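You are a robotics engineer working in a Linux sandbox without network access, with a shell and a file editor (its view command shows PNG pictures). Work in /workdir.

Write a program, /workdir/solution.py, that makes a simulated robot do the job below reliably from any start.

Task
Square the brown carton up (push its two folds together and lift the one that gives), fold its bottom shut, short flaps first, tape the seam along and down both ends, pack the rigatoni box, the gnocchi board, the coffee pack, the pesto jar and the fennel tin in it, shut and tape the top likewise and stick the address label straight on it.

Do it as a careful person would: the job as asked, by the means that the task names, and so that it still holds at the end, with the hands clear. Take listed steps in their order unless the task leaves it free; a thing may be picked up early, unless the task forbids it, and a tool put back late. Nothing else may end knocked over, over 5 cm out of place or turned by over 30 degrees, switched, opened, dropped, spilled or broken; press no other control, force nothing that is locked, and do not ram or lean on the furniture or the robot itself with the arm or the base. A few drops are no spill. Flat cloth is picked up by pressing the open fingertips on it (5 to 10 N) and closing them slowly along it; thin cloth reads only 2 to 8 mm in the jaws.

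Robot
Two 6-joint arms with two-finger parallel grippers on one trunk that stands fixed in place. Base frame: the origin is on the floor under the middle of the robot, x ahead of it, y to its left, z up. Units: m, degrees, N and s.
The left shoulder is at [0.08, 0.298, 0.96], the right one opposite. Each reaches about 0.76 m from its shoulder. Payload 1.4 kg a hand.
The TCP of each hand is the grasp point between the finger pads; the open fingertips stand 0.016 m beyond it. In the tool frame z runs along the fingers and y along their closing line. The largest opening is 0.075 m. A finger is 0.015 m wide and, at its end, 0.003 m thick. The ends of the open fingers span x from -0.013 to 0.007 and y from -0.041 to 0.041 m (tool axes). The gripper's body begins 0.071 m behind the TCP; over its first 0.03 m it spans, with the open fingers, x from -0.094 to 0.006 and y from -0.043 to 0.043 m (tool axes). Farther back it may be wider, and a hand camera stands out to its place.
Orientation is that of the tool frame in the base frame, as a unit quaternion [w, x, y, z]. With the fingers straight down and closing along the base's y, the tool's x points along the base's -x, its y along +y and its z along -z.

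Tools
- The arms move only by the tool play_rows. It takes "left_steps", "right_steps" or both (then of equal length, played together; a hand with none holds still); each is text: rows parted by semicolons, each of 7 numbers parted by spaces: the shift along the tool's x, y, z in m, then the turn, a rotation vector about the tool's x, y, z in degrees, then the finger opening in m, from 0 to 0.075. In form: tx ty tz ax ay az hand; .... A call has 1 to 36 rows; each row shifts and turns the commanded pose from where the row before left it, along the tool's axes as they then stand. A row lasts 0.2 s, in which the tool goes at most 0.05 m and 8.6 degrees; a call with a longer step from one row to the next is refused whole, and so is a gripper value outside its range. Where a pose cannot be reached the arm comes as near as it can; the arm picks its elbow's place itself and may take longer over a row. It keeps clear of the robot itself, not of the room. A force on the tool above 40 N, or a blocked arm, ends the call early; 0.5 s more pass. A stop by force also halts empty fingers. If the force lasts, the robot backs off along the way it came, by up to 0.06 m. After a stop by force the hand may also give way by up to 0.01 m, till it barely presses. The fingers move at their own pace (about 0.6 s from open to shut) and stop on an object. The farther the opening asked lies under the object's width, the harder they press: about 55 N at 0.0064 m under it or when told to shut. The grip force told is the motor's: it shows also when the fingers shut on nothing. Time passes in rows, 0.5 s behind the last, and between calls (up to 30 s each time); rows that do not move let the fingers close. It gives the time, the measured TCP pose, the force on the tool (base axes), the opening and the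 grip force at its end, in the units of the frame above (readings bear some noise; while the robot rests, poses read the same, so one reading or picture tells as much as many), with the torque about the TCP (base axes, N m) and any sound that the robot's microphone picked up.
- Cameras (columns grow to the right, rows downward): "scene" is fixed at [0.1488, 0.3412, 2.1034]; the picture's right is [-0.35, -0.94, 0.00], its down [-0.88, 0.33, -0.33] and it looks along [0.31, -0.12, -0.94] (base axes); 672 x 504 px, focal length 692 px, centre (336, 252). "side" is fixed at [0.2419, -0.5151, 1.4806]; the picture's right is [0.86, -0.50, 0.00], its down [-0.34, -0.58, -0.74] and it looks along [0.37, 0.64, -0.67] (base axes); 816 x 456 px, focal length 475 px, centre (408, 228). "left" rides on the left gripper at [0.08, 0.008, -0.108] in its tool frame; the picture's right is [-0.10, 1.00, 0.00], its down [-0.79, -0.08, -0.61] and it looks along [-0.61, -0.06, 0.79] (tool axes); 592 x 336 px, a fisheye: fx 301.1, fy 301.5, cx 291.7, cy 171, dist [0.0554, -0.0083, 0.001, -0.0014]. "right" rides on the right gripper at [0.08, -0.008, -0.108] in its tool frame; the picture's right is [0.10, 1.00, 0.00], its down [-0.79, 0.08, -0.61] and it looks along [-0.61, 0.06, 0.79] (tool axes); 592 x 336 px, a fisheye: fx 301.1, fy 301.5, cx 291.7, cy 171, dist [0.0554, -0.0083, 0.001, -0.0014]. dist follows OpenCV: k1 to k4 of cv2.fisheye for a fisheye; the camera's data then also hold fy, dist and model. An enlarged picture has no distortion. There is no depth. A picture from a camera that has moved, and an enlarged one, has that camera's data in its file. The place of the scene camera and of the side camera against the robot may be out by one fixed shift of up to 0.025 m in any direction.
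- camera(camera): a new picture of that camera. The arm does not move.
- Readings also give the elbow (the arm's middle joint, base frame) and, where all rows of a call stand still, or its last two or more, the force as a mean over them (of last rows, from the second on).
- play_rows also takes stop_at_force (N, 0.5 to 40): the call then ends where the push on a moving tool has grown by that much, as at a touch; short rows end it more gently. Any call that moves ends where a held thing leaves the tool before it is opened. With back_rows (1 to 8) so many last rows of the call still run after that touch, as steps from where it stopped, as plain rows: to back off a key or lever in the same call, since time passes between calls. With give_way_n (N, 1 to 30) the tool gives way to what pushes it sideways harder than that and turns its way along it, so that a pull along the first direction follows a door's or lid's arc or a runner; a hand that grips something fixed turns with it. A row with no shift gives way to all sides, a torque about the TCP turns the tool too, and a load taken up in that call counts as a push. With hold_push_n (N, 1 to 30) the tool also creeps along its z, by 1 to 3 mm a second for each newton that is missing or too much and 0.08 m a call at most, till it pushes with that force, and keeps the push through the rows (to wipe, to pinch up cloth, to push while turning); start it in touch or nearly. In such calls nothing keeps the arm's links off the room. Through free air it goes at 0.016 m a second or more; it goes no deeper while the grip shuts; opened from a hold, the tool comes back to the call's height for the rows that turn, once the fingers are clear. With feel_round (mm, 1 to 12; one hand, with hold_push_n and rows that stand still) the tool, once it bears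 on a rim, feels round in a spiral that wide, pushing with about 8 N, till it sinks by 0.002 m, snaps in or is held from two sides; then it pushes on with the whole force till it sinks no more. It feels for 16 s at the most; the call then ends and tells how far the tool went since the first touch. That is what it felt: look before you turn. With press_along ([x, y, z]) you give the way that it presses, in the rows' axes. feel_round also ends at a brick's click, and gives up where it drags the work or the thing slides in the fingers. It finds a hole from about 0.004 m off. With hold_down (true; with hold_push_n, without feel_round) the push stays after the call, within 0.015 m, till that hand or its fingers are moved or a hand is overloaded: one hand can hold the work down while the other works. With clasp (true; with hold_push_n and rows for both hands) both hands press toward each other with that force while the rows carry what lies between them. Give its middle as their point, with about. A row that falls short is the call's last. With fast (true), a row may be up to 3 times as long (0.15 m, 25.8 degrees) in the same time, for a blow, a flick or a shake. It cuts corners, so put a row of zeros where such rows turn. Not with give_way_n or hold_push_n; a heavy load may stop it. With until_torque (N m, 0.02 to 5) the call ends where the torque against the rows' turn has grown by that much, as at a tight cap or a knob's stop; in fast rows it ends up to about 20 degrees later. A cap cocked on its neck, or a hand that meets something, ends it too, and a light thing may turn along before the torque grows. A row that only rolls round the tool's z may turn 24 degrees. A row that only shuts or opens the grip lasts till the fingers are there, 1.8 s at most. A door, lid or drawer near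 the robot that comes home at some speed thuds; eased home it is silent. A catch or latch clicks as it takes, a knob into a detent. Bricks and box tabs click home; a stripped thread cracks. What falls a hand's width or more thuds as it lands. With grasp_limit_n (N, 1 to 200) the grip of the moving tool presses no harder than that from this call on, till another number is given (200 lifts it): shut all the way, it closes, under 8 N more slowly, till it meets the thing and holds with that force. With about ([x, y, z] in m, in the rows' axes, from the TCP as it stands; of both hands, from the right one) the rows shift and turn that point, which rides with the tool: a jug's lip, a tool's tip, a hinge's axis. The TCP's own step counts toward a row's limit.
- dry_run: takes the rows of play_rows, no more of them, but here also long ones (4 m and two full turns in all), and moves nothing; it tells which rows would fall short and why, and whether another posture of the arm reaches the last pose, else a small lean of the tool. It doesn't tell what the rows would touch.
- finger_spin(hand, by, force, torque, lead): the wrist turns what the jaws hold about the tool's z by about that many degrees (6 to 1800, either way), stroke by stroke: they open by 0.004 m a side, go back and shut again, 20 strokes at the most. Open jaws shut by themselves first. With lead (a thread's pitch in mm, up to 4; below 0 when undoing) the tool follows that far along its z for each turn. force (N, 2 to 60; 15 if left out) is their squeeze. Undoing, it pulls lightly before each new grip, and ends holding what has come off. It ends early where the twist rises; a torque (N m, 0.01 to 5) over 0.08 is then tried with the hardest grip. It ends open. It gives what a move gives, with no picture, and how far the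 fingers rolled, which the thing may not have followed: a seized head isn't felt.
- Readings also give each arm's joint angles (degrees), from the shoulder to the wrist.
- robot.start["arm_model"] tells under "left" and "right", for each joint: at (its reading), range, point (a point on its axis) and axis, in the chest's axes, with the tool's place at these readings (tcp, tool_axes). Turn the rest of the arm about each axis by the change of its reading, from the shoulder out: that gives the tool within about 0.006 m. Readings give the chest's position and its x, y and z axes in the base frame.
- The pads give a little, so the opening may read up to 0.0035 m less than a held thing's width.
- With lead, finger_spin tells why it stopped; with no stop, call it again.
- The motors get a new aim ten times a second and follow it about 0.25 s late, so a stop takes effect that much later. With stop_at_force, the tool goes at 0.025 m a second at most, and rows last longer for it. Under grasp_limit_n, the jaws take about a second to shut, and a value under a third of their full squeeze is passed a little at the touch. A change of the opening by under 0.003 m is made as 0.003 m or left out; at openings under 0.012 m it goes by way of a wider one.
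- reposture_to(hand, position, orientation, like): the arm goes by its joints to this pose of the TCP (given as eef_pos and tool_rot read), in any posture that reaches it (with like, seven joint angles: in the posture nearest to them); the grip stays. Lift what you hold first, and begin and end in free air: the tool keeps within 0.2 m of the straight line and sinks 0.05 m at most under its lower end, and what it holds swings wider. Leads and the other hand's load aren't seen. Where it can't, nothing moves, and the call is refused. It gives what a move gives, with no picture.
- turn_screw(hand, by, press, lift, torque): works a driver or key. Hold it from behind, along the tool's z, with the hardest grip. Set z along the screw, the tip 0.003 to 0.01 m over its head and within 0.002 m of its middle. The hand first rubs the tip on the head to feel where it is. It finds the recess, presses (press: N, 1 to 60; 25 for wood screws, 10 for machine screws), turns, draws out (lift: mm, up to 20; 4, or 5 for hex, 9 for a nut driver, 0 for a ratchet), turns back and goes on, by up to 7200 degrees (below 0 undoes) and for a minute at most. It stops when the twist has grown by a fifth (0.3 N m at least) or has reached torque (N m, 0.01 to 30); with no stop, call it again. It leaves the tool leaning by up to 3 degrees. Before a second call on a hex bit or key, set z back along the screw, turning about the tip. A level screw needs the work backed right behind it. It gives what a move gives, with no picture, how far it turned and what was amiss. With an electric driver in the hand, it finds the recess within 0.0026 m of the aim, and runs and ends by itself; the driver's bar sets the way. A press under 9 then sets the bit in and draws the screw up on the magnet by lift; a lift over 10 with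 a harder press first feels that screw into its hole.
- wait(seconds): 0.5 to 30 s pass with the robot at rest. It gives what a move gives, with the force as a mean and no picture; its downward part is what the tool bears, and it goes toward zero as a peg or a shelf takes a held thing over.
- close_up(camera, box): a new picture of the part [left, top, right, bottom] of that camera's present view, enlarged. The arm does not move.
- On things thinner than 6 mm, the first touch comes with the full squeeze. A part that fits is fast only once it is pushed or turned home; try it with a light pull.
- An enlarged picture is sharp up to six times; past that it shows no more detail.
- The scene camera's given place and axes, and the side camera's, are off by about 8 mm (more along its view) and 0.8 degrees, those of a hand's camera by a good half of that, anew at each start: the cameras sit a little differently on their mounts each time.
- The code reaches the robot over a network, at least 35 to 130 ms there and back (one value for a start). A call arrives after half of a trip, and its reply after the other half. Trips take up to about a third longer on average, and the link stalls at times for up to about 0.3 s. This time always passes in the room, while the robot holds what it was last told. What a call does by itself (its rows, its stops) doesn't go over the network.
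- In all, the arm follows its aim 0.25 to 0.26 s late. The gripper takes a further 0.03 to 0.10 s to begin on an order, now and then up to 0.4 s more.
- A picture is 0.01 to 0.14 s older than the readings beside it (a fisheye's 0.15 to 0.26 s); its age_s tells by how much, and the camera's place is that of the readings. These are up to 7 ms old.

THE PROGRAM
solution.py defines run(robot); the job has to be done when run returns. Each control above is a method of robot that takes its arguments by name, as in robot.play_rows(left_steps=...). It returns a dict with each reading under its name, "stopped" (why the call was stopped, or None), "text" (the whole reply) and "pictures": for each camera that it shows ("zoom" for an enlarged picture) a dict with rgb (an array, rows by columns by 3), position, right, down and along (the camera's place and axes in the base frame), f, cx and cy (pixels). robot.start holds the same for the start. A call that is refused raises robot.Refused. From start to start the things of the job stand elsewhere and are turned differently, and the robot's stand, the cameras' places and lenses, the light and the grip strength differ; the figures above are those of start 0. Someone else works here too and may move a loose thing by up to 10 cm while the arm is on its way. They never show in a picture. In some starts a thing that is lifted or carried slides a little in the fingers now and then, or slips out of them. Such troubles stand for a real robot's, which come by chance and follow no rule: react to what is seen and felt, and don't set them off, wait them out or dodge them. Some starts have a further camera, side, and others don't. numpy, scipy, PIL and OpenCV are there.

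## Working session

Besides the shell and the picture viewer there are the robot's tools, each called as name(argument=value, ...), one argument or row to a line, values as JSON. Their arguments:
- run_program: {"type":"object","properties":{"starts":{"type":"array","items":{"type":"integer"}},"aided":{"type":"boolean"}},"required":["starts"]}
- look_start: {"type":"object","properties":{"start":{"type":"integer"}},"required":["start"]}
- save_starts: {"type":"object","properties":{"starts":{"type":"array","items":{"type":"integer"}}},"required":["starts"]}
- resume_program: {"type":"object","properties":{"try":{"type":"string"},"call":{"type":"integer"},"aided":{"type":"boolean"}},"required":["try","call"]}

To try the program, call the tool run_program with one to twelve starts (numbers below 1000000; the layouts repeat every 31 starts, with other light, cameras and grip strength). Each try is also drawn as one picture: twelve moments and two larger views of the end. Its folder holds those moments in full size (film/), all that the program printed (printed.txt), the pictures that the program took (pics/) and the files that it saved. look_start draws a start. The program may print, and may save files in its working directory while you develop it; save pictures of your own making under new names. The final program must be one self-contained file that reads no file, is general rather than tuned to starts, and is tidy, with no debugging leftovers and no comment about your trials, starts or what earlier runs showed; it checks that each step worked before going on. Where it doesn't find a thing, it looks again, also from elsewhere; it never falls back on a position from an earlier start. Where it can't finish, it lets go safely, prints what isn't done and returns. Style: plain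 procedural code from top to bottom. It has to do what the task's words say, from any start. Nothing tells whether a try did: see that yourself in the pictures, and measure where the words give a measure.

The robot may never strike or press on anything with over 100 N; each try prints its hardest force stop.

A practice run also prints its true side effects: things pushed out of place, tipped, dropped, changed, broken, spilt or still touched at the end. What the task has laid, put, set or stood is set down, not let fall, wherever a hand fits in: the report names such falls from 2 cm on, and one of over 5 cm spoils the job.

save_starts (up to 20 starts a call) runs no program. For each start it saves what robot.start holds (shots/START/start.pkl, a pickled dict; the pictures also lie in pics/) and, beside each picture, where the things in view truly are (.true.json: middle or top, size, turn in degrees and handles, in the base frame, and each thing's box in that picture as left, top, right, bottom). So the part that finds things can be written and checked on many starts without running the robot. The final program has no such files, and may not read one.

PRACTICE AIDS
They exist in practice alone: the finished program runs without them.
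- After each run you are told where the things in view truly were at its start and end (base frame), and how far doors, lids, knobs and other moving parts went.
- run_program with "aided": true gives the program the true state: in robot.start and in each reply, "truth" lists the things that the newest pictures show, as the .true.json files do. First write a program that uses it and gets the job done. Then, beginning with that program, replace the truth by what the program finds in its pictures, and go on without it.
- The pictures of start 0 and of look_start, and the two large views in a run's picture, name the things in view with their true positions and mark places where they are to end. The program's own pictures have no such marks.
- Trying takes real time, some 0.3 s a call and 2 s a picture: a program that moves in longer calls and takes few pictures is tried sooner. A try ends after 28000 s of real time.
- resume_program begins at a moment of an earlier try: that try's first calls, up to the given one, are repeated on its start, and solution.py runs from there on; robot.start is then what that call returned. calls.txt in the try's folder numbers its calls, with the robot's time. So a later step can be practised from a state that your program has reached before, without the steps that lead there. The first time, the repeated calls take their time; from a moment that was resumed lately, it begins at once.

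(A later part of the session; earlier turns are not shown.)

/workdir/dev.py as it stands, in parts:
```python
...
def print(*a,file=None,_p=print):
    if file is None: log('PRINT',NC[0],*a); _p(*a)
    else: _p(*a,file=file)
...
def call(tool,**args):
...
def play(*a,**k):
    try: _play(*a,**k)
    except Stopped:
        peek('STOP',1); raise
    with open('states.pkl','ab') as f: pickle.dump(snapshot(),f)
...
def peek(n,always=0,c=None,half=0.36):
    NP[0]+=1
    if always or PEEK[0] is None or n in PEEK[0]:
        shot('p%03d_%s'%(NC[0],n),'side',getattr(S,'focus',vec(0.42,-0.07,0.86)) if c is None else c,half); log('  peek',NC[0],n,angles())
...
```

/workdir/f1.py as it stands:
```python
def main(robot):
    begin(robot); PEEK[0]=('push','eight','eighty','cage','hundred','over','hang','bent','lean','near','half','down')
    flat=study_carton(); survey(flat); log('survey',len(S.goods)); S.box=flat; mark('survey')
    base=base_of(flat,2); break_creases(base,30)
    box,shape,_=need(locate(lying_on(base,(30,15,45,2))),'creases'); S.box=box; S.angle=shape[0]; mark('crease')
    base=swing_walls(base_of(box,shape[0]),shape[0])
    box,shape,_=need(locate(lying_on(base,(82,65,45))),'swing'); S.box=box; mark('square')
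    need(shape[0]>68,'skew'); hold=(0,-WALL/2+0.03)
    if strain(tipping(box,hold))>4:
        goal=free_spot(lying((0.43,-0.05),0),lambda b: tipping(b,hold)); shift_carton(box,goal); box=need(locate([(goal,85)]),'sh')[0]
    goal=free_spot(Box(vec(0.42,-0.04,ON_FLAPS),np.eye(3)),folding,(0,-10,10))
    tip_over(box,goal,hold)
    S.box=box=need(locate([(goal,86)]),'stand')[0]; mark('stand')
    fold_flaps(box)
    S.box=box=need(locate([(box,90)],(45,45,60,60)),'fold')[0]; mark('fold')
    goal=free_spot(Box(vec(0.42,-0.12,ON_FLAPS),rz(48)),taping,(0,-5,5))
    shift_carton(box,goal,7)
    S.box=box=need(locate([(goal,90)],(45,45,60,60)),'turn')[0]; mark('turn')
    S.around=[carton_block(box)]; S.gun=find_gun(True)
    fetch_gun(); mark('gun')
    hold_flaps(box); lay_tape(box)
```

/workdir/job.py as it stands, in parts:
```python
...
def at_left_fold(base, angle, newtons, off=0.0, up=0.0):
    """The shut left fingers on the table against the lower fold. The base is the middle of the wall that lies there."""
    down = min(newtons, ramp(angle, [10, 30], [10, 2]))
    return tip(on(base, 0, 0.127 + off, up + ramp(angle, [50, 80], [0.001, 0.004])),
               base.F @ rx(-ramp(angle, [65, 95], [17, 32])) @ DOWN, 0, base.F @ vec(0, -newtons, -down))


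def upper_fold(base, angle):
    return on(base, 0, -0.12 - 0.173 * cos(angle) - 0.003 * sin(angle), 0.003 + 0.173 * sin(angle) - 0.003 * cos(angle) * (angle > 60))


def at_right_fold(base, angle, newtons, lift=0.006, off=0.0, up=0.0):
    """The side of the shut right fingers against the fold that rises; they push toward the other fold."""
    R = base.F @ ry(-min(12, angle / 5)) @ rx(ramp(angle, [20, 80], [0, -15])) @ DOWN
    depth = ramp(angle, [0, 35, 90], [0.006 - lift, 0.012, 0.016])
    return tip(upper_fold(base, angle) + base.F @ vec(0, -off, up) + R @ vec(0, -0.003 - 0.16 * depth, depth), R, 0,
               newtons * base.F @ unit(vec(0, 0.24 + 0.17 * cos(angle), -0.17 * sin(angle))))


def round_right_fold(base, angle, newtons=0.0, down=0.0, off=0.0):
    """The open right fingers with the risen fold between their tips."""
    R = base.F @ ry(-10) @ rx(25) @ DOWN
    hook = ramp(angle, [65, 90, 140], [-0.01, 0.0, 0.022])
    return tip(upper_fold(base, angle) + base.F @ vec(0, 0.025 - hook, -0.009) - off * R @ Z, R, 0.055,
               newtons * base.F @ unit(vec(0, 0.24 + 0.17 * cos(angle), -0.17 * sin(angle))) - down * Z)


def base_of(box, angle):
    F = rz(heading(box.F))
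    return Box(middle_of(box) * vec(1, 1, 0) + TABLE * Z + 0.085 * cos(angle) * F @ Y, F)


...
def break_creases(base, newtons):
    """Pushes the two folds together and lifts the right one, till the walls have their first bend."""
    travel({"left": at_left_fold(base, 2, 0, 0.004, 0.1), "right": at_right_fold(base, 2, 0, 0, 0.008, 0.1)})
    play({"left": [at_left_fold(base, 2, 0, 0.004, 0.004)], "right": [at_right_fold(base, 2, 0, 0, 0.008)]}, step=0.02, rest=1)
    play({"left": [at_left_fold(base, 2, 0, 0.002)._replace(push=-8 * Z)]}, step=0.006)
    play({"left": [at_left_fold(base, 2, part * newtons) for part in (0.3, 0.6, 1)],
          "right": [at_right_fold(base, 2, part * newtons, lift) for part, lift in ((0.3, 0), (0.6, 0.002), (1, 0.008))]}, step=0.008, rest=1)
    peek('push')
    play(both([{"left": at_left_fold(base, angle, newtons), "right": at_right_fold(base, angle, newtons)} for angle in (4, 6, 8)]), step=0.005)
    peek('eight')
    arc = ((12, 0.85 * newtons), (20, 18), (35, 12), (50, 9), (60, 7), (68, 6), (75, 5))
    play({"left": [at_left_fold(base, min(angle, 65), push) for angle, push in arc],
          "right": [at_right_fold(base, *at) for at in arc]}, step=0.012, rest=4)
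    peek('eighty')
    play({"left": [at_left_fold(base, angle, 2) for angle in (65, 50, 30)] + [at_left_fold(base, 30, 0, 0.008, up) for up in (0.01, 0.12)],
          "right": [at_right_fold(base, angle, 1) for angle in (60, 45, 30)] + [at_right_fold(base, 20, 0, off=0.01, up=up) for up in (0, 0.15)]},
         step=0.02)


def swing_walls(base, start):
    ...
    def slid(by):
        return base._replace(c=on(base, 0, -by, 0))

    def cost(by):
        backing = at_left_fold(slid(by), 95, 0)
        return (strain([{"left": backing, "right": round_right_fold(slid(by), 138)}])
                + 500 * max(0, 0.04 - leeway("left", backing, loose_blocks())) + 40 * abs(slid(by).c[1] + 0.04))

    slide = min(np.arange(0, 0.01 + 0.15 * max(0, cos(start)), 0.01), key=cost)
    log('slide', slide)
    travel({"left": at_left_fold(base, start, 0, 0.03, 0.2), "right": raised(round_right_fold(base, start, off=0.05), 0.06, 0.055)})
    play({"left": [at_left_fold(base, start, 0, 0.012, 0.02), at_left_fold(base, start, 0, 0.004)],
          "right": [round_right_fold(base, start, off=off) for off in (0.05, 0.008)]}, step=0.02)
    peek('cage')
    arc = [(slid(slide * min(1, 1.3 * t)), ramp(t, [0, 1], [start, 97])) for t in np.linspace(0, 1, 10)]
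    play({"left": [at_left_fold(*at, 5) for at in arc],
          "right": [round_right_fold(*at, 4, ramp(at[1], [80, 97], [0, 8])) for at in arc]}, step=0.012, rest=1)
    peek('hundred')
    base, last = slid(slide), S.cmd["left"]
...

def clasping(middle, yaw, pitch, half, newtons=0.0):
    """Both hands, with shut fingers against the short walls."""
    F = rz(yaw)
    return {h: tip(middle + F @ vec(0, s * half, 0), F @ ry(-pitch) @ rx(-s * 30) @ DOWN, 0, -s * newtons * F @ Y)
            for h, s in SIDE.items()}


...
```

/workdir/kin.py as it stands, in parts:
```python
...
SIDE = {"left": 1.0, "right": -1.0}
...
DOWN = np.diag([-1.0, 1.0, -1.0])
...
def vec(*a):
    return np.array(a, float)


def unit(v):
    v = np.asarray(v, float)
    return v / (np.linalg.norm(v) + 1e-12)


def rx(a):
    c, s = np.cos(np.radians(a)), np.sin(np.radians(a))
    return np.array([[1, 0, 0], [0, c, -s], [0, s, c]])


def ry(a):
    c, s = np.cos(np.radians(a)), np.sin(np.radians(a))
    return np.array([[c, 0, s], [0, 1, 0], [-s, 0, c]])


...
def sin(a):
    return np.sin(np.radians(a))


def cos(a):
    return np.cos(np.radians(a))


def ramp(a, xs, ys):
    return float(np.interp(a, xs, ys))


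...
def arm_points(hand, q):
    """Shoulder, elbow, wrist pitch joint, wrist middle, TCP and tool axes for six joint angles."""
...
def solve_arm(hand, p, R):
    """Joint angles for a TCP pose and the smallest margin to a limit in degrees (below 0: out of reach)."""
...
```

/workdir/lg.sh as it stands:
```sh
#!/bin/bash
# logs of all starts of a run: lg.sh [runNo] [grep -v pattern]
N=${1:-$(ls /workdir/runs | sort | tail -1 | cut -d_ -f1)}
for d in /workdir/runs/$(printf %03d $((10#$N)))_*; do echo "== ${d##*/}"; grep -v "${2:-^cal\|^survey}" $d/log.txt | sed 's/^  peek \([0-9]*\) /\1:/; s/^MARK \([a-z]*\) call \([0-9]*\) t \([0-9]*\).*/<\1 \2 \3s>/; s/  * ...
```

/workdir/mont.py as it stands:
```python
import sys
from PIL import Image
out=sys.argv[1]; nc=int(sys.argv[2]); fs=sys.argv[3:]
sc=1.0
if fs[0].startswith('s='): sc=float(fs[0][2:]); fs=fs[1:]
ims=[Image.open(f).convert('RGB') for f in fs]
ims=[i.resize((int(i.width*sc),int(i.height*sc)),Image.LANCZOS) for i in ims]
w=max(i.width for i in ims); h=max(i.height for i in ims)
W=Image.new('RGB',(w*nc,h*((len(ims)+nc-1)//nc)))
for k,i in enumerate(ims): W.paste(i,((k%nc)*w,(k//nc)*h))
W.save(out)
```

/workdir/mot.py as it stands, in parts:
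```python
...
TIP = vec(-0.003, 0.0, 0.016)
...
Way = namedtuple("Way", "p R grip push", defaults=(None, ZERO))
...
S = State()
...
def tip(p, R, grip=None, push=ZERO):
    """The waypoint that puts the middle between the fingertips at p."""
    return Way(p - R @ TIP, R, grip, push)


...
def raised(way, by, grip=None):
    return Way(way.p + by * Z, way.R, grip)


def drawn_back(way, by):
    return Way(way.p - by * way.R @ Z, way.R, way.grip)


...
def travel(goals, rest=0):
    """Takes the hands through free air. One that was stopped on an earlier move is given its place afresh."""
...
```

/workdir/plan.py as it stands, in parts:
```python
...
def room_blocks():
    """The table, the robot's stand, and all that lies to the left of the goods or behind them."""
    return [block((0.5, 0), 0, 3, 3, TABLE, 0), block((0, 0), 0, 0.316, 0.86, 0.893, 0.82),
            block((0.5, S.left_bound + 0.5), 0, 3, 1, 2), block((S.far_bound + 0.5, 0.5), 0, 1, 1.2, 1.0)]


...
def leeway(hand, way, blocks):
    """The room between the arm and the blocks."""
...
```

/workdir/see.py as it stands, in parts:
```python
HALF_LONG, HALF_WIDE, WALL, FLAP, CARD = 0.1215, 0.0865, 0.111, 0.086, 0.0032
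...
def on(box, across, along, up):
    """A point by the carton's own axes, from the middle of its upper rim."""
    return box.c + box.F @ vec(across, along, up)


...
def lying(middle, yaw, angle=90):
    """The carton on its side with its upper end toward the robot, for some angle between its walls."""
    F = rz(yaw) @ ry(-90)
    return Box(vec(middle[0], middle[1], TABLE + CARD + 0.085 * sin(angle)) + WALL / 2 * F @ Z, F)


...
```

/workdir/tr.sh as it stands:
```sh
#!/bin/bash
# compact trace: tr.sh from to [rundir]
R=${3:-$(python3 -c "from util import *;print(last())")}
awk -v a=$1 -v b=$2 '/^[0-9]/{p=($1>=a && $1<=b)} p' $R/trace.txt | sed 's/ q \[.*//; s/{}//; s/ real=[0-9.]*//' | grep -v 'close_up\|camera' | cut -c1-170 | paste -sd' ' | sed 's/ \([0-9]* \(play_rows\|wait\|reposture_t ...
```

run_program(
  starts=[9,3,18,28,14],
  aided=true,
)

```text
start 9: the program ran to its end; ended at 112 s after 69 calls; force stops 1, the hardest at 44 N; side effects: pp carton right is still touched; pp carton left is still touched; picture: runs/051_start9/film.png
truly, at the start (base frame, m): brown carton middle [0.41, -0.045, 0.742], turned -90.0 degrees; rigatoni box middle [0.591, 0.324, 0.761], turned 10.0 degrees; brown carton inside top [0.36, -0.045, 0.828], turned -90.0 degrees; gnocchi board middle [0.455, 0.44, 0.748], turned 12.0 degrees; coffee pack middle [0.386, 0.341, 0.76], turned -20.0 degrees; pesto jar middle [0.605, 0.144, 0.766], turned 67.0 degrees; fennel tin middle [0.623, 0.008, 0.76], turned -145.0 degrees; address label middle [0.635, -0.3, 0.815], turned -90.0 degrees; red tape gun middle [0.439, -0.466, 0.769], turned 10.0 degrees; brown carton right bottom flap middle [0.315, -0.25, 0.745], turned to -0.0 degrees (shut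 90.0, open 0.0); brown carton back bottom flap middle [0.311, -0.215, 0.752], turned to 0.0 degrees (shut 90.0, open 0.0); brown carton left bottom flap middle [0.315, -0.01, 0.749], turned to 0.0 degrees (shut 90.0, open 0.0); brown carton right wall middle [0.41, -0.25, 0.745], turned to 2.0 degrees (shut 90.0, open 0.0); brown carton left wall middle [0.41, -0.01, 0.749], turned to 2.0 degrees (shut 90.0, open 0.0); brown carton back wall middle [0.41, -0.215, 0.752], turned to 178.0 degrees (shut 90.0, open 0.0); brown carton front bottom flap middle [0.311, -0.045, 0.742], turned to 0.0 degrees (shut 90.0, open 0.0)
truly, at the end (base frame, m): brown carton middle [0.411, -0.029, 0.743], turned -89.0 degrees; rigatoni box middle [0.591, 0.324, 0.761], turned 10.0 degrees; brown carton inside top [0.361, -0.031, 0.83], turned -89.0 degrees; gnocchi board middle [0.455, 0.44, 0.748], turned 12.0 degrees; coffee pack middle [0.386, 0.341, 0.76], turned -20.0 degrees; pesto jar middle [0.605, 0.144, 0.766], turned 67.0 degrees; fennel tin middle [0.623, 0.008, 0.76], turned -145.0 degrees; address label middle [0.635, -0.3, 0.815], turned -90.0 degrees; brown carton left wall middle [0.409, 0.082, 0.831], turned to 83.5 degrees (shut 90.0, open 0.0); brown carton back wall middle [0.411, -0.05, 0.915], turned to 96.5 degrees (shut 90.0, open 0.0); brown carton right wall middle [0.413, -0.162, 0.828], turned to 83.5 degrees (shut 90.0, open 0.0); brown carton left bottom flap middle [0.314, 0.08, 0.831], turned to 0.0 degrees (shut 90.0, open 0.0); brown carton left top flap middle [0.504, 0.084, 0.831], turned to 0.0 degrees (shut 90.0, open 0.0); brown carton back bottom flap middle [0.312, -0.052, 0.915], turned to 0.0 degrees (shut 90.0, open 0.0); brown carton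 right bottom flap middle [0.318, -0.163, 0.828], turned to -0.0 degrees (shut 90.0, open 0.0); brown carton back top flap middle [0.51, -0.048, 0.915], turned to 0.0 degrees (shut 90.0, open 0.0)
truly, parts that move: brown carton right bottom flap turns from 90 (shut) to 0 (open) degrees: -0 at the start, -0 to -0 on the way, -0 at the end; brown carton back bottom flap turns from 90 (shut) to 0 (open) degrees: 0 at the start, 0 to 0 on the way, 0 at the end; brown carton left bottom flap turns from 90 (shut) to 0 (open) degrees: 0 at the start, 0 to 0 on the way, 0 at the end; brown carton right wall turns from 90 (shut) to 0 (open) degrees: 2 at the start, 2 to 83.8 on the way, 83.5 at the end; brown carton left wall turns from 90 (shut) to 0 (open) degrees: 2 at the start, 2 to 83.8 on the way, 83.5 at the end; brown carton back wall turns from 90 (shut) to 0 (open) degrees: 178 at the start, 96.2 to 178 on the way, 96.5 at the end; brown carton front bottom flap turns from 90 (shut) to 0 (open) degrees: 0 at the start, 0 to 0.1 on the way, 0.1 at the end; brown carton back top flap turns from 90 (shut) to 0 (open) degrees: 0 at the start, 0 to 0 on the way, 0 at the end

start 3: the program ran to its end; ended at 124 s after 78 calls; force stops 0; side effects: none; picture: runs/051_start3/film.png
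truly, at the start (base frame, m): rigatoni box middle [0.389, 0.36, 0.761], turned 102.0 degrees; brown carton inside top [0.446, -0.006, 0.828], turned -100.0 degrees; gnocchi board middle [0.657, 0.364, 0.748], turned 31.0 degrees; coffee pack middle [0.524, 0.454, 0.76], turned -57.0 degrees; pesto jar middle [0.6, 0.185, 0.766], turned -52.0 degrees; fennel tin middle [0.737, 0.151, 0.76], turned 175.0 degrees; address label middle [0.764, -0.175, 0.815], turned -126.0 degrees; brown carton back bottom flap middle [0.369, -0.165, 0.752], turned to 0.0 degrees (shut 90.0, open 0.0); brown carton front bottom flap middle [0.398, 0.002, 0.742], turned to 0.0 degrees (shut 90.0, open 0.0); brown carton left bottom flap middle [0.408, 0.036, 0.749], turned to 0.0 degrees (shut 90.0, open 0.0); brown carton right bottom flap middle [0.367, -0.201, 0.745], turned to -0.0 degrees (shut 90.0, open 0.0); brown carton back wall middle [0.467, -0.182, 0.752], turned to 178.0 degrees (shut 90.0, open 0.0); brown carton left wall middle [0.501, 0.02, 0.749], turned to 2.0 degrees (shut 90.0, open 0.0); brown carton right wall middle [0.461, -0.217, 0.745], turned to 2.0 degrees (shut 90.0, open 0.0); brown carton back top flap middle [0.564, -0.199, 0.752], turned to 0.0 degrees (shut 90.0, open 0.0); brown carton front top flap middle [0.593, -0.031, 0.742], turned to 0.0 degrees (shut 90.0, open 0.0)
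truly, at the end (base frame, m): brown carton middle [0.506, 0.035, 0.742], turned -101.0 degrees; rigatoni box middle [0.389, 0.36, 0.761], turned 102.0 degrees; brown carton inside top [0.457, 0.044, 0.829], turned -101.0 degrees; gnocchi board middle [0.657, 0.364, 0.748], turned 31.0 degrees; coffee pack middle [0.524, 0.454, 0.76], turned -57.0 degrees; pesto jar middle [0.6, 0.185, 0.766], turned -52.0 degrees; fennel tin middle [0.737, 0.151, 0.76], turned 175.0 degrees; address label middle [0.764, -0.175, 0.815], turned -126.0 degrees; brown carton left bottom flap middle [0.419, 0.091, 0.771], turned to 0.2 degrees (shut 90.0, open 0.0); brown carton front bottom flap middle [0.408, 0.053, 0.742], turned to 0.0 degrees (shut 90.0, open 0.0); brown carton left wall middle [0.513, 0.074, 0.771], turned to 17.7 degrees (shut 90.0, open 0.0); brown carton right bottom flap middle [0.375, -0.146, 0.768], turned to 0.3 degrees (shut 90.0, open 0.0); brown carton back bottom flap middle [0.379, -0.106, 0.797], turned to 0.0 degrees (shut 90.0, open 0.0); brown carton right wall middle [0.469, -0.163, 0.768], turned to 17.7 degrees (shut 90.0, open 0.0); brown carton back wall middle [0.476, -0.124, 0.797], turned to 162.3 degrees (shut 90.0, open 0.0); red tape gun middle [0.539, -0.416, 0.769], turned 10.0 degrees
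truly, parts that move: brown carton back bottom flap turns from 90 (shut) to 0 (open) degrees: 0 at the start, 0 to 0 on the way, 0 at the end; brown carton front bottom flap turns from 90 (shut) to 0 (open) degrees: 0 at the start, 0 to 0.1 on the way, 0 at the end; brown carton left bottom flap turns from 90 (shut) to 0 (open) degrees: 0 at the start, 0 to 0.2 on the way, 0.2 at the end; brown carton right bottom flap turns from 90 (shut) to 0 (open) degrees: -0 at the start, -0 to 0.3 on the way, 0.3 at the end; brown carton back wall turns from 90 (shut) to 0 (open) degrees: 178 at the start, 110.8 to 178 on the way, 162.3 at the end; brown carton left wall turns from 90 (shut) to 0 (open) degrees: 2 at the start, 2 to 69.2 on the way, 17.7 at the end; brown carton right wall turns from 90 (shut) to 0 (open) degrees: 2 at the start, 2 to 69.2 on the way, 17.7 at the end; brown carton back top flap turns from 90 (shut) to 0 (open) degrees: 0 at the start, 0 to 0.1 on the way, 0.1 at the end

start 18: the program ran to its end; ended at 113 s after 71 calls; force stops 1, the hardest at 43 N; side effects: pp carton right is still touched; pp carton back is still touched; pp carton left is still touched; picture: runs/051_start18/film.png
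truly, at the start (base frame, m): brown carton middle [0.36, -0.045, 0.742], turned -90.0 degrees; rigatoni box middle [0.329, 0.349, 0.761], turned -4.0 degrees; brown carton inside top [0.31, -0.045, 0.828], turned -90.0 degrees; gnocchi board middle [0.406, 0.44, 0.748], turned -10.0 degrees; coffee pack middle [0.46, 0.283, 0.76], turned 2.0 degrees; pesto jar middle [0.551, 0.265, 0.766], turned -76.0 degrees; fennel tin middle [0.335, 0.117, 0.76], turned -124.0 degrees; address label middle [0.585, -0.3, 0.815], turned -90.0 degrees; brown carton left bottom flap middle [0.265, -0.01, 0.749], turned to 0.0 degrees (shut 90.0, open 0.0); brown carton front bottom flap middle [0.261, -0.045, 0.742], turned to 0.0 degrees (shut 90.0, open 0.0); brown carton left wall middle [0.36, -0.01, 0.749], turned to 2.0 degrees (shut 90.0, open 0.0); brown carton back bottom flap middle [0.261, -0.215, 0.752], turned to 0.0 degrees (shut 90.0, open 0.0); brown carton left top flap middle [0.455, -0.01, 0.749], turned to 0.0 degrees (shut 90.0, open 0.0); brown carton back wall middle [0.36, -0.215, 0.752], turned to 178.0 degrees (shut 90.0, open 0.0); brown carton front top flap middle [0.459, -0.045, 0.742], turned to 0.0 degrees (shut 90.0, open 0.0); brown carton right bottom flap middle [0.265, -0.25, 0.745], turned to -0.0 degrees (shut 90.0, open 0.0)
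truly, at the end (base frame, m): brown carton middle [0.358, -0.117, 0.742], turned -89.0 degrees; rigatoni box middle [0.329, 0.349, 0.761], turned -4.0 degrees; brown carton inside top [0.308, -0.118, 0.828], turned -89.0 degrees; gnocchi board middle [0.406, 0.44, 0.748], turned -10.0 degrees; coffee pack middle [0.46, 0.283, 0.76], turned 2.0 degrees; pesto jar middle [0.551, 0.265, 0.766], turned -76.0 degrees; fennel tin middle [0.323, 0.127, 0.76], turned -124.0 degrees; address label middle [0.585, -0.3, 0.815], turned -90.0 degrees; brown carton left wall middle [0.356, -0.036, 0.819], turned to 61.7 degrees (shut 90.0, open 0.0); brown carton back wall middle [0.36, -0.197, 0.895], turned to 118.3 degrees (shut 90.0, open 0.0); brown carton right wall middle [0.362, -0.279, 0.818], turned to 61.7 degrees (shut 90.0, open 0.0); brown carton left bottom flap middle [0.261, -0.038, 0.819], turned to 0.0 degrees (shut 90.0, open 0.0); brown carton left top flap middle [0.451, -0.033, 0.819], turned to 0.0 degrees (shut 90.0, open 0.0); brown carton right bottom flap middle [0.267, -0.281, 0.818], turned to 0.0 degrees (shut 90.0, open 0.0); brown carton back bottom flap middle [0.261, -0.2, 0.895], turned to 0.0 degrees (shut 90.0, open 0.0); brown carton right top flap middle [0.457, -0.276, 0.818], turned to 0.0 degrees (shut 90.0, open 0.0)
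truly, parts that move: brown carton left bottom flap turns from 90 (shut) to 0 (open) degrees: 0 at the start, 0 to 0 on the way, 0 at the end; brown carton front bottom flap turns from 90 (shut) to 0 (open) degrees: 0 at the start, 0 to 0.4 on the way, 0.4 at the end; brown carton left wall turns from 90 (shut) to 0 (open) degrees: 2 at the start, 2 to 69.3 on the way, 61.7 at the end; brown carton back bottom flap turns from 90 (shut) to 0 (open) degrees: 0 at the start, 0 to 0 on the way, 0 at the end; brown carton left top flap turns from 90 (shut) to 0 (open) degrees: 0 at the start, 0 to 0 on the way, 0 at the end; brown carton back wall turns from 90 (shut) to 0 (open) degrees: 178 at the start, 110.7 to 178 on the way, 118.3 at the end; brown carton front top flap turns from 90 (shut) to 0 (open) degrees: 0 at the start, 0 to 0 on the way, 0 at the end; brown carton right bottom flap turns from 90 (shut) to 0 (open) degrees: -0 at the start, -0 to -0 on the way, 0 at the end

start 28: the program ran to its end; ended at 153 s after 89 calls; force stops 0; side effects: none; picture: runs/051_start28/film.png
truly, at the start (base frame, m): brown carton middle [0.377, 0.035, 0.742], turned -62.0 degrees; rigatoni box middle [0.656, 0.341, 0.761], turned 91.0 degrees; brown carton inside top [0.333, 0.012, 0.828], turned -62.0 degrees; gnocchi board middle [0.353, 0.26, 0.748], turned -65.0 degrees; coffee pack middle [0.578, 0.114, 0.76], turned -71.0 degrees; pesto jar middle [0.508, 0.337, 0.766], turned -14.0 degrees; fennel tin middle [0.504, 0.448, 0.76], turned -93.0 degrees; address label middle [0.725, -0.209, 0.815], turned -85.0 degrees; brown carton front bottom flap middle [0.289, -0.011, 0.742], turned to 0.0 degrees (shut 90.0, open 0.0); brown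 carton left bottom flap middle [0.276, 0.022, 0.749], turned to 0.0 degrees (shut 90.0, open 0.0); brown carton back bottom flap middle [0.368, -0.162, 0.752], turned to 0.0 degrees (shut 90.0, open 0.0); brown carton left wall middle [0.36, 0.066, 0.749], turned to 2.0 degrees (shut 90.0, open 0.0); brown carton right bottom flap middle [0.387, -0.191, 0.745], turned to -0.0 degrees (shut 90.0, open 0.0); brown carton back wall middle [0.455, -0.116, 0.752], turned to 178.0 degrees (shut 90.0, open 0.0); brown carton left top flap middle [0.445, 0.11, 0.749], turned to 0.0 degrees (shut 90.0, open 0.0); brown carton right wall middle [0.472, -0.147, 0.745], turned to 2.0 degrees (shut 90.0, open 0.0)
truly, at the end (base frame, m): brown carton middle [0.41, -0.03, 0.742], turned -60.0 degrees; rigatoni box middle [0.656, 0.341, 0.761], turned 91.0 degrees; brown carton inside top [0.367, -0.054, 0.828], turned -60.0 degrees; gnocchi board middle [0.353, 0.26, 0.748], turned -65.0 degrees; coffee pack middle [0.578, 0.114, 0.76], turned -71.0 degrees; pesto jar middle [0.508, 0.337, 0.766], turned -14.0 degrees; fennel tin middle [0.504, 0.448, 0.76], turned -93.0 degrees; address label middle [0.725, -0.209, 0.815], turned -85.0 degrees; brown carton right wall middle [0.474, -0.143, 0.828], turned to 84.2 degrees (shut 90.0, open 0.0); brown carton right bottom flap middle [0.392, -0.19, 0.828], turned to -0.0 degrees (shut 90.0, open 0.0); brown carton left wall middle [0.354, 0.069, 0.828], turned to 84.2 degrees (shut 90.0, open 0.0); brown carton left bottom flap middle [0.272, 0.022, 0.828], turned to 0.0 degrees (shut 90.0, open 0.0); brown carton right top flap middle [0.557, -0.096, 0.828], turned to 0.0 degrees (shut 90.0, open 0.0); brown carton left top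 flap middle [0.437, 0.115, 0.828], turned to 1.3 degrees (shut 90.0, open 0.0); brown carton back wall middle [0.418, -0.045, 0.915], turned to 95.8 degrees (shut 90.0, open 0.0); brown carton back bottom flap middle [0.332, -0.093, 0.915], turned to 0.0 degrees (shut 90.0, open 0.0)
truly, parts that move: brown carton front bottom flap turns from 90 (shut) to 0 (open) degrees: 0 at the start, 0 to 0.1 on the way, 0.1 at the end; brown carton left bottom flap turns from 90 (shut) to 0 (open) degrees: 0 at the start, 0 to 0 on the way, 0 at the end; brown carton back bottom flap turns from 90 (shut) to 0 (open) degrees: 0 at the start, 0 to 0 on the way, 0 at the end; brown carton left wall turns from 90 (shut) to 0 (open) degrees: 2 at the start, 2 to 135 on the way, 84.2 at the end; brown carton right bottom flap turns from 90 (shut) to 0 (open) degrees: -0 at the start, -0 to -0 on the way, -0 at the end; brown carton back wall turns from 90 (shut) to 0 (open) degrees: 178 at the start, 45 to 178 on the way, 95.8 at the end; brown carton left top flap turns from 90 (shut) to 0 (open) degrees: 0 at the start, 0 to 1.4 on the way, 1.3 at the end; brown carton right wall turns from 90 (shut) to 0 (open) degrees: 2 at the start, 2 to 135 on the way, 84.2 at the end

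start 14: the program ran to its end; ended at 124 s after 78 calls; force stops 0; side effects: none; picture: runs/051_start14/film.png
truly, at the start (base frame, m): brown carton middle [0.474, 0.041, 0.742], turned -84.0 degrees; rigatoni box middle [0.462, 0.321, 0.761], turned -91.0 degrees; brown carton inside top [0.425, 0.036, 0.828], turned -84.0 degrees; gnocchi board middle [0.69, 0.194, 0.748], turned -21.0 degrees; coffee pack middle [0.657, 0.316, 0.76], turned -80.0 degrees; pesto jar middle [0.467, 0.461, 0.766], turned -75.0 degrees; fennel tin middle [0.559, 0.473, 0.76], turned 50.0 degrees; address label middle [0.818, -0.253, 0.815], turned -104.0 degrees; brown carton front bottom flap middle [0.376, 0.032, 0.742], turned to 0.0 degrees (shut 90.0, open 0.0); brown carton left bottom flap middle [0.376, 0.067, 0.749], turned to 0.0 degrees (shut 90.0, open 0.0); brown carton back bottom flap middle [0.392, -0.138, 0.752], turned to 0.0 degrees (shut 90.0, open 0.0); brown carton right bottom flap middle [0.4, -0.172, 0.745], turned to -0.0 degrees (shut 90.0, open 0.0); brown carton left wall middle [0.471, 0.076, 0.749], turned to 2.0 degrees (shut 90.0, open 0.0); brown carton back wall middle [0.491, -0.128, 0.752], turned to 178.0 degrees (shut 90.0, open 0.0); brown carton right wall middle [0.494, -0.163, 0.745], turned to 2.0 degrees (shut 90.0, open 0.0); brown carton left top flap middle [0.565, 0.085, 0.749], turned to 0.0 degrees (shut 90.0, open 0.0)
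truly, at the end (base frame, m): brown carton middle [0.467, 0.094, 0.742], turned -84.0 degrees; rigatoni box middle [0.462, 0.321, 0.761], turned -91.0 degrees; brown carton inside top [0.418, 0.089, 0.829], turned -84.0 degrees; gnocchi board middle [0.69, 0.194, 0.748], turned -21.0 degrees; coffee pack middle [0.657, 0.316, 0.76], turned -80.0 degrees; pesto jar middle [0.467, 0.461, 0.766], turned -75.0 degrees; fennel tin middle [0.559, 0.473, 0.76], turned 50.0 degrees; address label middle [0.818, -0.253, 0.815], turned -104.0 degrees; brown carton left bottom flap middle [0.369, 0.123, 0.771], turned to 0.2 degrees (shut 90.0, open 0.0); brown carton left wall middle [0.463, 0.134, 0.771], turned to 17.5 degrees (shut 90.0, open 0.0); brown carton front bottom flap middle [0.369, 0.084, 0.742], turned to 0.1 degrees (shut 90.0, open 0.0); brown carton back bottom flap middle [0.386, -0.077, 0.797], turned to 0.0 degrees (shut 90.0, open 0.0); brown carton right bottom flap middle [0.395, -0.116, 0.767], turned to -0.0 degrees (shut 90.0, open 0.0); brown carton left top flap middle [0.558, 0.144, 0.771], turned to 0.2 degrees (shut 90.0, open 0.0); brown carton back wall middle [0.485, -0.067, 0.797], turned to 162.5 degrees (shut 90.0, open 0.0); brown carton right wall middle [0.489, -0.106, 0.767], turned to 17.5 degrees (shut 90.0, open 0.0)
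truly, parts that move: brown carton front bottom flap turns from 90 (shut) to 0 (open) degrees: 0 at the start, 0 to 0.3 on the way, 0.1 at the end; brown carton left bottom flap turns from 90 (shut) to 0 (open) degrees: 0 at the start, 0 to 0.2 on the way, 0.2 at the end; brown carton back bottom flap turns from 90 (shut) to 0 (open) degrees: 0 at the start, 0 to 0 on the way, 0 at the end; brown carton right bottom flap turns from 90 (shut) to 0 (open) degrees: -0 at the start, -0 to -0 on the way, -0 at the end; brown carton left wall turns from 90 (shut) to 0 (open) degrees: 2 at the start, 2 to 68.3 on the way, 17.5 at the end; brown carton back wall turns from 90 (shut) to 0 (open) degrees: 178 at the start, 111.7 to 178 on the way, 162.5 at the end; brown carton right wall turns from 90 (shut) to 0 (open) degrees: 2 at the start, 2 to 68.3 on the way, 17.5 at the end; brown carton left top flap turns from 90 (shut) to 0 (open) degrees: 0 at the start, 0 to 0.2 on the way, 0.2 at the end
```

```bash
cd /workdir; ./lg.sh
```

```text
== 051_start14
<survey 50 63s>; 55:push rw=2; 57:eight rw=8; 59:eighty rw=68
LOC 64 [0.476 -0.039] h 5 off [0 -3] [18 0 0 0 -0] sup 0.61 err [1 -1 -4] 1 ;  rw=18; <crease 64 92s>; slide 0.08; 67:cage rw=15; 69:hundred rw=66; 72:over rw=18
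LOC 78 None ;  rw=18
FAIL Unfinished swing ['need']; END 78 124.2
== 051_start18
<survey 52 73s>; 57:push rw=4; 59:eight rw=8; 61:eighty rw=69
LOC 66 [0.362 -0.12 ] h -0 off [0 -1] [19 0 0 -0 0] sup 0.79 err [-0 1 15] 0 ;  rw=18; <crease 66 99s>; slide 0.13; 69:cage rw=15; !! 70 stopped in row 22 (left hand): the force on the tool passed its limit at 43 N (the readings are from after the; 71:STOP rw=62
FAIL Stopped stopped in row 22 (left hand): the force on the tool passed ['swing_walls', 'play', 'play']; END 71 112.5
== 051_start28
<survey 58 85s>; 63:push rw=3; 65:eight rw=8; 67:eighty rw=69
LOC 72 [0.401 -0.032] h 28 off [2 -2] [19 0 0 -0 -0] sup 0.67 err [1 1 14] 1 ;  rw=19; <crease 72 112s>; slide 0.09; 75:cage rw=19; 77:hundred rw=93; 80:over rw=135
LOC 86 [0.403 -0.036] h 29 off [-7 14] [85 0 0 -0 -1] sup 0.70 err [1 2 -1] 0 ;  rw=84; <square 86 146s>; !! 88 left hand out of reach, approached as far as the arm can: row 3 (row 3: the arm would meet the robot's body; s; 89:STOP rw=84
FAIL Stopped out of reach ['tip_over', 'clasp', 'play']; END 89 153.0
== 051_start3
<survey 50 62s>; 55:push rw=4; 57:eight rw=9; 59:eighty rw=69
LOC 64 [0.472 -0.087] h -10 off [1 -1] [18 -0 0 -0 -0] sup 0.72 err [-1 -0 16] -0 ;  rw=18; <crease 64 92s>; slide 0.08; 67:cage rw=14; 69:hundred rw=65; 72:over rw=18
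LOC 78 None ;  rw=18
FAIL Unfinished swing ['need']
EASED left 64 swing_walls [0.51 0.15 0.96] [12 65 14 101 73 2] 17deg 0mm; END 78 123.3
== 051_start9
<survey 50 68s>; 55:push rw=3; 57:eight rw=9; 59:eighty rw=68
LOC 64 [0.404 -0.119] h 0 off [0 -1] [18 0 0 0 -0] sup 0.80 err [0 0 16] 0 ;  rw=18; <crease 64 98s>; slide 0.0; 67:cage rw=15; !! 68 stopped in row 26 (right hand): the force on the tool passed its limit at 44 N (the readings are from after th; 69:STOP rw=84
FAIL Stopped stopped in row 26 (right hand): the force on the tool passed ['swing_walls', 'play', 'play']; END 69 111.7
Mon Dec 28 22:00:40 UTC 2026
```

```bash
cd /workdir; for s in 9 3 28; do echo == $s; ./tr.sh 65 $([ $s = 28 ] && echo 79 || echo 70) runs/051_start$s | grep -v '^7[0-2] t=11[0-3]\|^6[5-9] t=10[0-9].*zz' | cut -c1-250 | tail -4; done; ./tr.sh 68 70 runs/051_start18 | cut -c1-250;  python3 mont.py v/m.png 3 s=0.65 runs/051_start9/p*{cage,STOP}.png runs/051_start18/p*STOP.png runs/051_start3/p*{cage,hundred}.png runs/051_start14/p*hundred.png runs/051_start28/p*{hundred,over,STOP}.png
```

```text
== 9
65 t=102.1 l cmd [0.404 0.119 0.941] err [1 1 -2] rot [0 -0 -0] F [-6 2 -2] w 0.0000 r cmd [0.397 -0.31 0.891] err [-1 -0 2] rot [-0 -0 0] F [2 -1 1] w 0.0551
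66 t=105.4 l cmd [0.404 0.093 0.741] err [-1 0 -1] rot [-0 0 -0] F [-4 2 2] w 0.0000 r cmd [0.403 -0.292 0.793] err [-0 -4 2] rot [-0 -0 0] F [2 -1 2] w 0.0551
68 t=111.7 l cmd [0.404 0.089 0.744] err [-1 6 -5] rot [4 0 -0] ff [0 -5 -2] F [-4 2 1] w 0.0000 r cmd [0.404 -0.118 0.906] err [1 -29 15] rot [-3 -1 -1] ff [-0 3 -10] F [-2 -3 15] w 0.0548 !! stopped in row 26 (right hand): the force on the tool pas
== 3
65 t=95.5 l cmd [0.513 0.147 0.941] err [-1 -0 -4] rot [-3 -13 -0] F [-9 3 -2] w 0.0000 r cmd [0.431 -0.274 0.893] err [-1 0 -1] rot [0 0 0] F [-4 2 0] w 0.0550
66 t=98.5 l cmd [0.508 0.121 0.741] err [-1 -1 3] rot [-0 0 -0] F [-1 1 2] w 0.0000 r cmd [0.441 -0.257 0.795] err [1 -1 -0] rot [0 0 0] F [-2 -1 2] w 0.0550
68 t=103.8 l cmd [0.494 0.039 0.744] err [5 34 -5] rot [9 -2 -0] ff [-1 -5 -2] F [9 15 11] w 0.0000 r cmd [0.458 -0.165 0.906] err [-6 -34 -4] rot [-8 0 -1] ff [1 3 -10] F [-1 -15 26] w 0.0556
70 t=107.9 l cmd [0.521 0.191 0.871] err [-4 1 -3] rot [-0 -8 1] F [10 1 0] w 0.0000 r cmd [0.464 -0.133 0.898] err [-4 -12 -12] rot [-3 1 0] ff [0 1 -10] F [-0 -2 1] w 0.0550
== 28
74 t=120.9 l cmd [0.303 0.155 0.741] err [-2 -0 1] rot [-0 0 -0] F [-2 1 2] w 0.0000 r cmd [0.48 -0.186 0.797] err [1 -2 1] rot [-0 -0 0] F [-0 -0 1] w 0.0547
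76 t=126.1 l cmd [0.347 0.072 0.744] err [-7 7 -5] rot [2 2 0] ff [2 -4 -2] F [-2 7 4] w 0.0000 r cmd [0.443 -0.112 0.906] err [-1 1 0] rot [0 0 -0] ff [-1 3 -10] F [4 -0 12] w 0.0558
78 t=130.2 l cmd [0.275 0.209 0.871] err [-0 0 -1] rot [0 0 0] F [2 0 -1] w 0.0000 r cmd [0.428 -0.083 0.898] err [-4 3 0] rot [1 1 -0] ff [-1 1 -10] F [3 2 9] w 0.0556
79 t=132.6 r cmd [0.401 -0.031 0.852] err [-5 -1 4] rot [1 1 0] ff [-0 1 -6] F [5 -1 15] w 0.0547
68 t=106.9 l cmd [0.363 0.091 0.741] err [-2 0 0] rot [-0 0 -0] F [-2 2 3] w 0.0000 r cmd [0.361 -0.293 0.796] err [-1 -1 2] rot [-0 -0 -0] F [1 -1 2] w 0.0549
70 t=112.5 l cmd [0.363 -0.043 0.744] err [-10 48 -6] rot [12 2 1] ff [-0 -5 -2] F [1 1 4] w 0.0000 r cmd [0.362 -0.25 0.906] err [1 -43 -7] rot [-12 -1 1] ff [0 3 -10] F [-0 -2 2] w 0.0552 !! stopped in row 22 (left hand): the force on the tool pass
```

View /workdir/v/m.png

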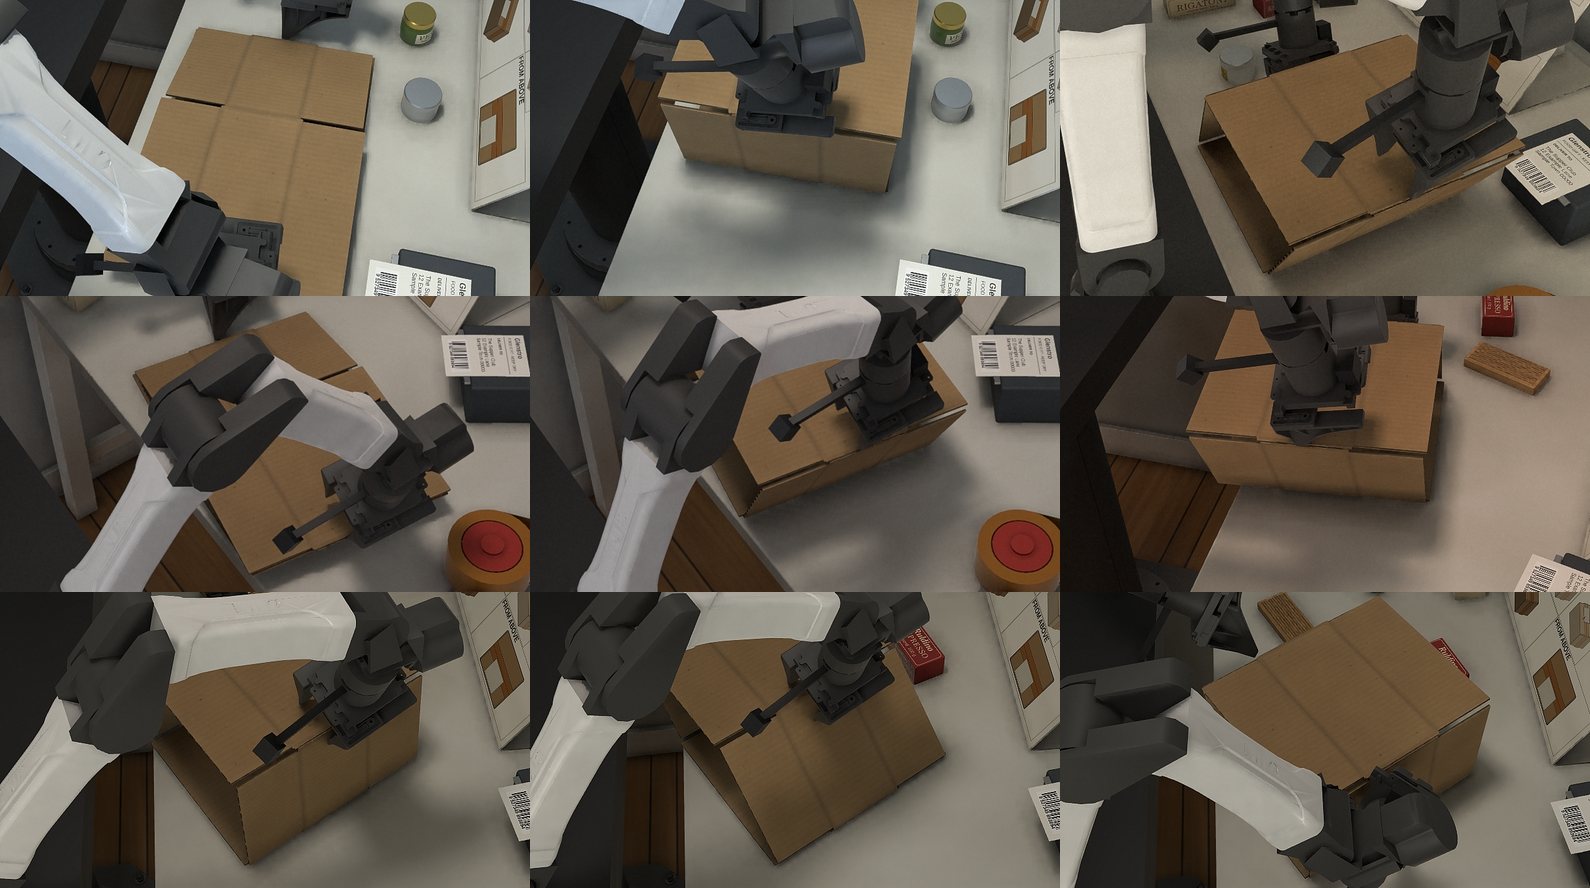

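```bash
cd /workdir; grep -h '^88' -A4 runs/051_start28/trace.txt | cut -c1-520; python3 - <<'E'
s=open('job.py').read()
a=s.index('def round_right_fold('); b=s.index('def base_of(')
s=s[:a]+'''def round_right_fold(base, angle, newtons=0.0, down=0.0, off=0.0, back=0.0):
    """The open right fingers with the risen fold between their tips. Past square, the left one rests on top."""
    R, depth = base.F @ ry(-10) @ rx(30) @ DOWN, ramp(angle, [85, 97], [0.022, 0.032])
    finger = on(base, 0, -0.125 - 0.17 * cos(angle) + depth * cos(max(angle, 60)) / sin(max(angle, 60)) - off, 0.008 + 0.17 * sin(angle) - depth)
    return tip(finger + R @ vec(0, 0.0325, -back), R, 0.065, newtons * toward_left_fold(base, angle) - down * Z)


'''+s[b:]
s=s.replace('''def upper_fold(base, angle):
    return on(base, 0, -0.12 - 0.173 * cos(angle) - 0.003 * sin(angle), 0.003 + 0.173 * sin(angle) - 0.003 * cos(angle) * (angle > 60))
''','''def toward_left_fold(base, angle):
    return base.F @ unit(vec(0, 0.24 + 0.17 * cos(angle), -0.17 * sin(angle)))
''')
s=s.replace('''    return tip(upper_fold(base, angle) + base.F @ vec(0, -off, up) + R @ vec(0, -0.003 - 0.16 * depth, depth), R, 0,
               newtons * base.F @ unit(vec(0, 0.24 + 0.17 * cos(angle), -0.17 * sin(angle))))''','''    fold = on(base, 0, -0.12 - 0.173 * cos(angle) - 0.003 * sin(angle) - off, 0.003 + 0.173 * sin(angle) + up)
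    return tip(fold + R @ vec(0, -0.003 - 0.16 * depth, depth), R, 0, newtons * toward_left_fold(base, angle))''')
s=s.replace('''    down = min(newtons, ramp(angle, [10, 30], [10, 2]))
    return tip(on(base, 0, 0.127 + off, up + ramp(angle, [50, 80], [0.001, 0.004])),''','''    down = min(newtons, ramp(angle, [10, 30, 45], [10, 2, 0]))
    return tip(on(base, 0, 0.127 + off, up + ramp(angle, [35, 60], [0.001, 0.006])),''')
s=s.replace("arc = ((12, 0.85 * newtons), (20, 18), (35, 12), (50, 9), (60, 7), (68, 6), (75, 5))","arc = ((12, 0.85 * newtons), (20, 20), (35, 15), (50, 11), (62, 9), (75, 8))")
s=s.replace('play({"left": [at_left_fold(base, min(angle, 65), push) for angle, push in arc],','play({"left": [at_left_fold(base, min(angle, 35), 0.8 * push) for angle, push in arc],')
s=s.replace('[at_left_fold(base, angle, 2) for angle in (65, 50, 30)]','[at_left_fold(base, 35, push) for push in (5, 3, 1)]').replace('[at_right_fold(base, angle, 1) for angle in (60, 45, 30)]','[at_right_fold(base, *at) for at in ((60, 5), (45, 3), (30, 1))]')
a=s.index('''    travel({"left": at_left_fold(base, start, 0, 0.03, 0.2)'''); b=s.index('def clasping(')
s=s[:a]+'''    travel({"left": at_left_fold(base, start, 0, 0.03, 0.15), "right": raised(round_right_fold(base, start, 0, 0, 0.018, 0.05), 0.06, 0.065)})
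    play({"left": [at_left_fold(base, start, 0, 0.012, 0.02), at_left_fold(base, start, 0, 0.004)],
          "right": [round_right_fold(base, start, 0, 0, 0.018, back) for back in (0.05, 0)]}, step=0.02)
    peek('cage')
    arc = [(slid(slide * ramp(t, [0.3, 0.8], [0, 1])), ramp(t, [0, 1], [start, 92]), ramp(t, [0, 0.7], [2, 8])) for t in np.linspace(0, 1, 11)]
    play({"left": [at_left_fold(*at) for at in arc], "right": [round_right_fold(*at) for at in arc]}, step=0.012, rest=1)
    peek('ninety')
    base = slid(slide)
    play({"left": [at_left_fold(base, 100, 4)], "right": [round_right_fold(base, 100, 6, 7)]}, step=0.008, rest=1)
    peek('hundred')
    last = S.cmd["left"]
    play({"left": [Way(drawn_back(last, by).p + 0.5 * by * base.F @ Y, last.R) for by in (0.01, 0.06, 0.15)],
          "right": [round_right_fold(base, angle, 3, 11) for angle in (102, 106, 112)]}, step=0.015)
    play({"right": [round_right_fold(base, angle, 1, ramp(angle, [112, 135], [12, 8])) for angle in (118, 126, 132, 139)]}, step=0.012, rest=1)
    peek('over')
    call("wait", seconds=5)
    play({"right": [round_right_fold(base, angle, 0, ramp(angle, [95, 130], [0, 5])) for angle in range(130, 79, -10)]
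          + [round_right_fold(base, 80, 0, 0, 0.015, back) for back in (0, 0.07)]}, step=0.02)
    return base


'''+s[b:]
open('job.py','w').write(s)
s=open('f1.py').read().replace("'cage','hundred'","'cage','ninety','hundred'").replace("'push','eight','eighty',","'push','eighty',")
open('f1.py','w').write(s)
E
cat > t.py <<'E'
from util import *
S.point={h:TIP for h in SIDE}; S.errors={h:np.zeros(15) for h in SIDE}; S.left_bound=.5; S.far_bound=.7
for m,h in (((0.403,-0.036),29),((0.405,-0.061),0),((0.38,-0.05),0)):
  b=lying(m,h); p=on(b,0,0,-WALL/2+0.03)
  for half,pitch,up in((0.18,35,.1),(0.145,62,0),(0.124,62,0)):
    w=clasping(p+up*Z,h,pitch,half)
    print(m,h,half,[(k,round(leeway(k,w[k],room_blocks()[1:2]),3),arm_points(k,solve_arm(k,*w[k][:2])[0])[2].round(2),solve_arm(k,*w[k][:2])[0].round(0)) for k in SIDE][0])
E
python3 t.py
```

```text
88 play_rows t=153.0 real=2.1 {}
    l cmd [0.307 0.076 0.827] err [-7. 11. 39.] rot [-6. 10. -0.] ff [0. 0. 0.] F [-1. -0.  2.] w 0.0000 q [57.8, -10.5, 0.0, 155.4, -11.1, 129.3, 55.8]
    r cmd [ 0.448 -0.178  0.827] err [ 6. -9. 25.] rot [-4.  6. -0.] ff [0. 0. 0.] F [ 1. -0. -0.] w 0.0000 q [-2.6, 21.0, 0.0, 124.3, -2.5, 36.8, -31.5]
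    !! None ["left hand out of reach, approached as far as the arm can: row 3 (row 3: the arm would meet the robot's body; short by 0.016 m and 4.0 degrees)"]
89 close_up t=153.0 real=1.0 {'camera': 'side', 'box': [199, 185, 559, 386]}
(0.403, -0.036) 29 0.18 ('left', np.float64(0.054), array([0.16, 0.19, 1.14]), array([ 46., -27., 144.,  22., 111.,  58.]))
(0.403, -0.036) 29 0.145 ('left', np.float64(-0.007), array([0.13, 0.15, 0.99]), array([ 64.,  11., 160., -39., 142.,  50.]))
(0.403, -0.036) 29 0.124 ('left', np.float64(-0.003), array([0.14, 0.13, 0.99]), array([ 64.,  14., 155., -37., 142.,  50.]))
(0.405, -0.061) 0 0.18 ('left', np.float64(0.094), array([0.27, 0.23, 1.14]), array([ 19.,  -7., 131.,  15.,  72.,  16.]))
(0.405, -0.061) 0 0.145 ('left', np.float64(0.044), array([0.2 , 0.21, 0.97]), array([ 33.,  17., 161., -65.,  90.,  15.]))
(0.405, -0.061) 0 0.124 ('left', np.float64(0.045), array([0.2 , 0.19, 0.97]), array([ 37.,  18., 159., -63.,  93.,  16.]))
(0.38, -0.05) 0 0.18 ('left', np.float64(0.076), array([0.25, 0.24, 1.14]), array([ 19., -14., 136.,  16.,  72.,  16.]))
(0.38, -0.05) 0 0.145 ('left', np.float64(0.035), array([0.17, 0.22, 0.97]), array([ 34.,  14., 168., -68.,  91.,  15.]))
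(0.38, -0.05) 0 0.124 ('left', np.float64(0.036), array([0.18, 0.21, 0.97]), array([ 38.,  16., 165., -66.,  95.,  17.]))
```

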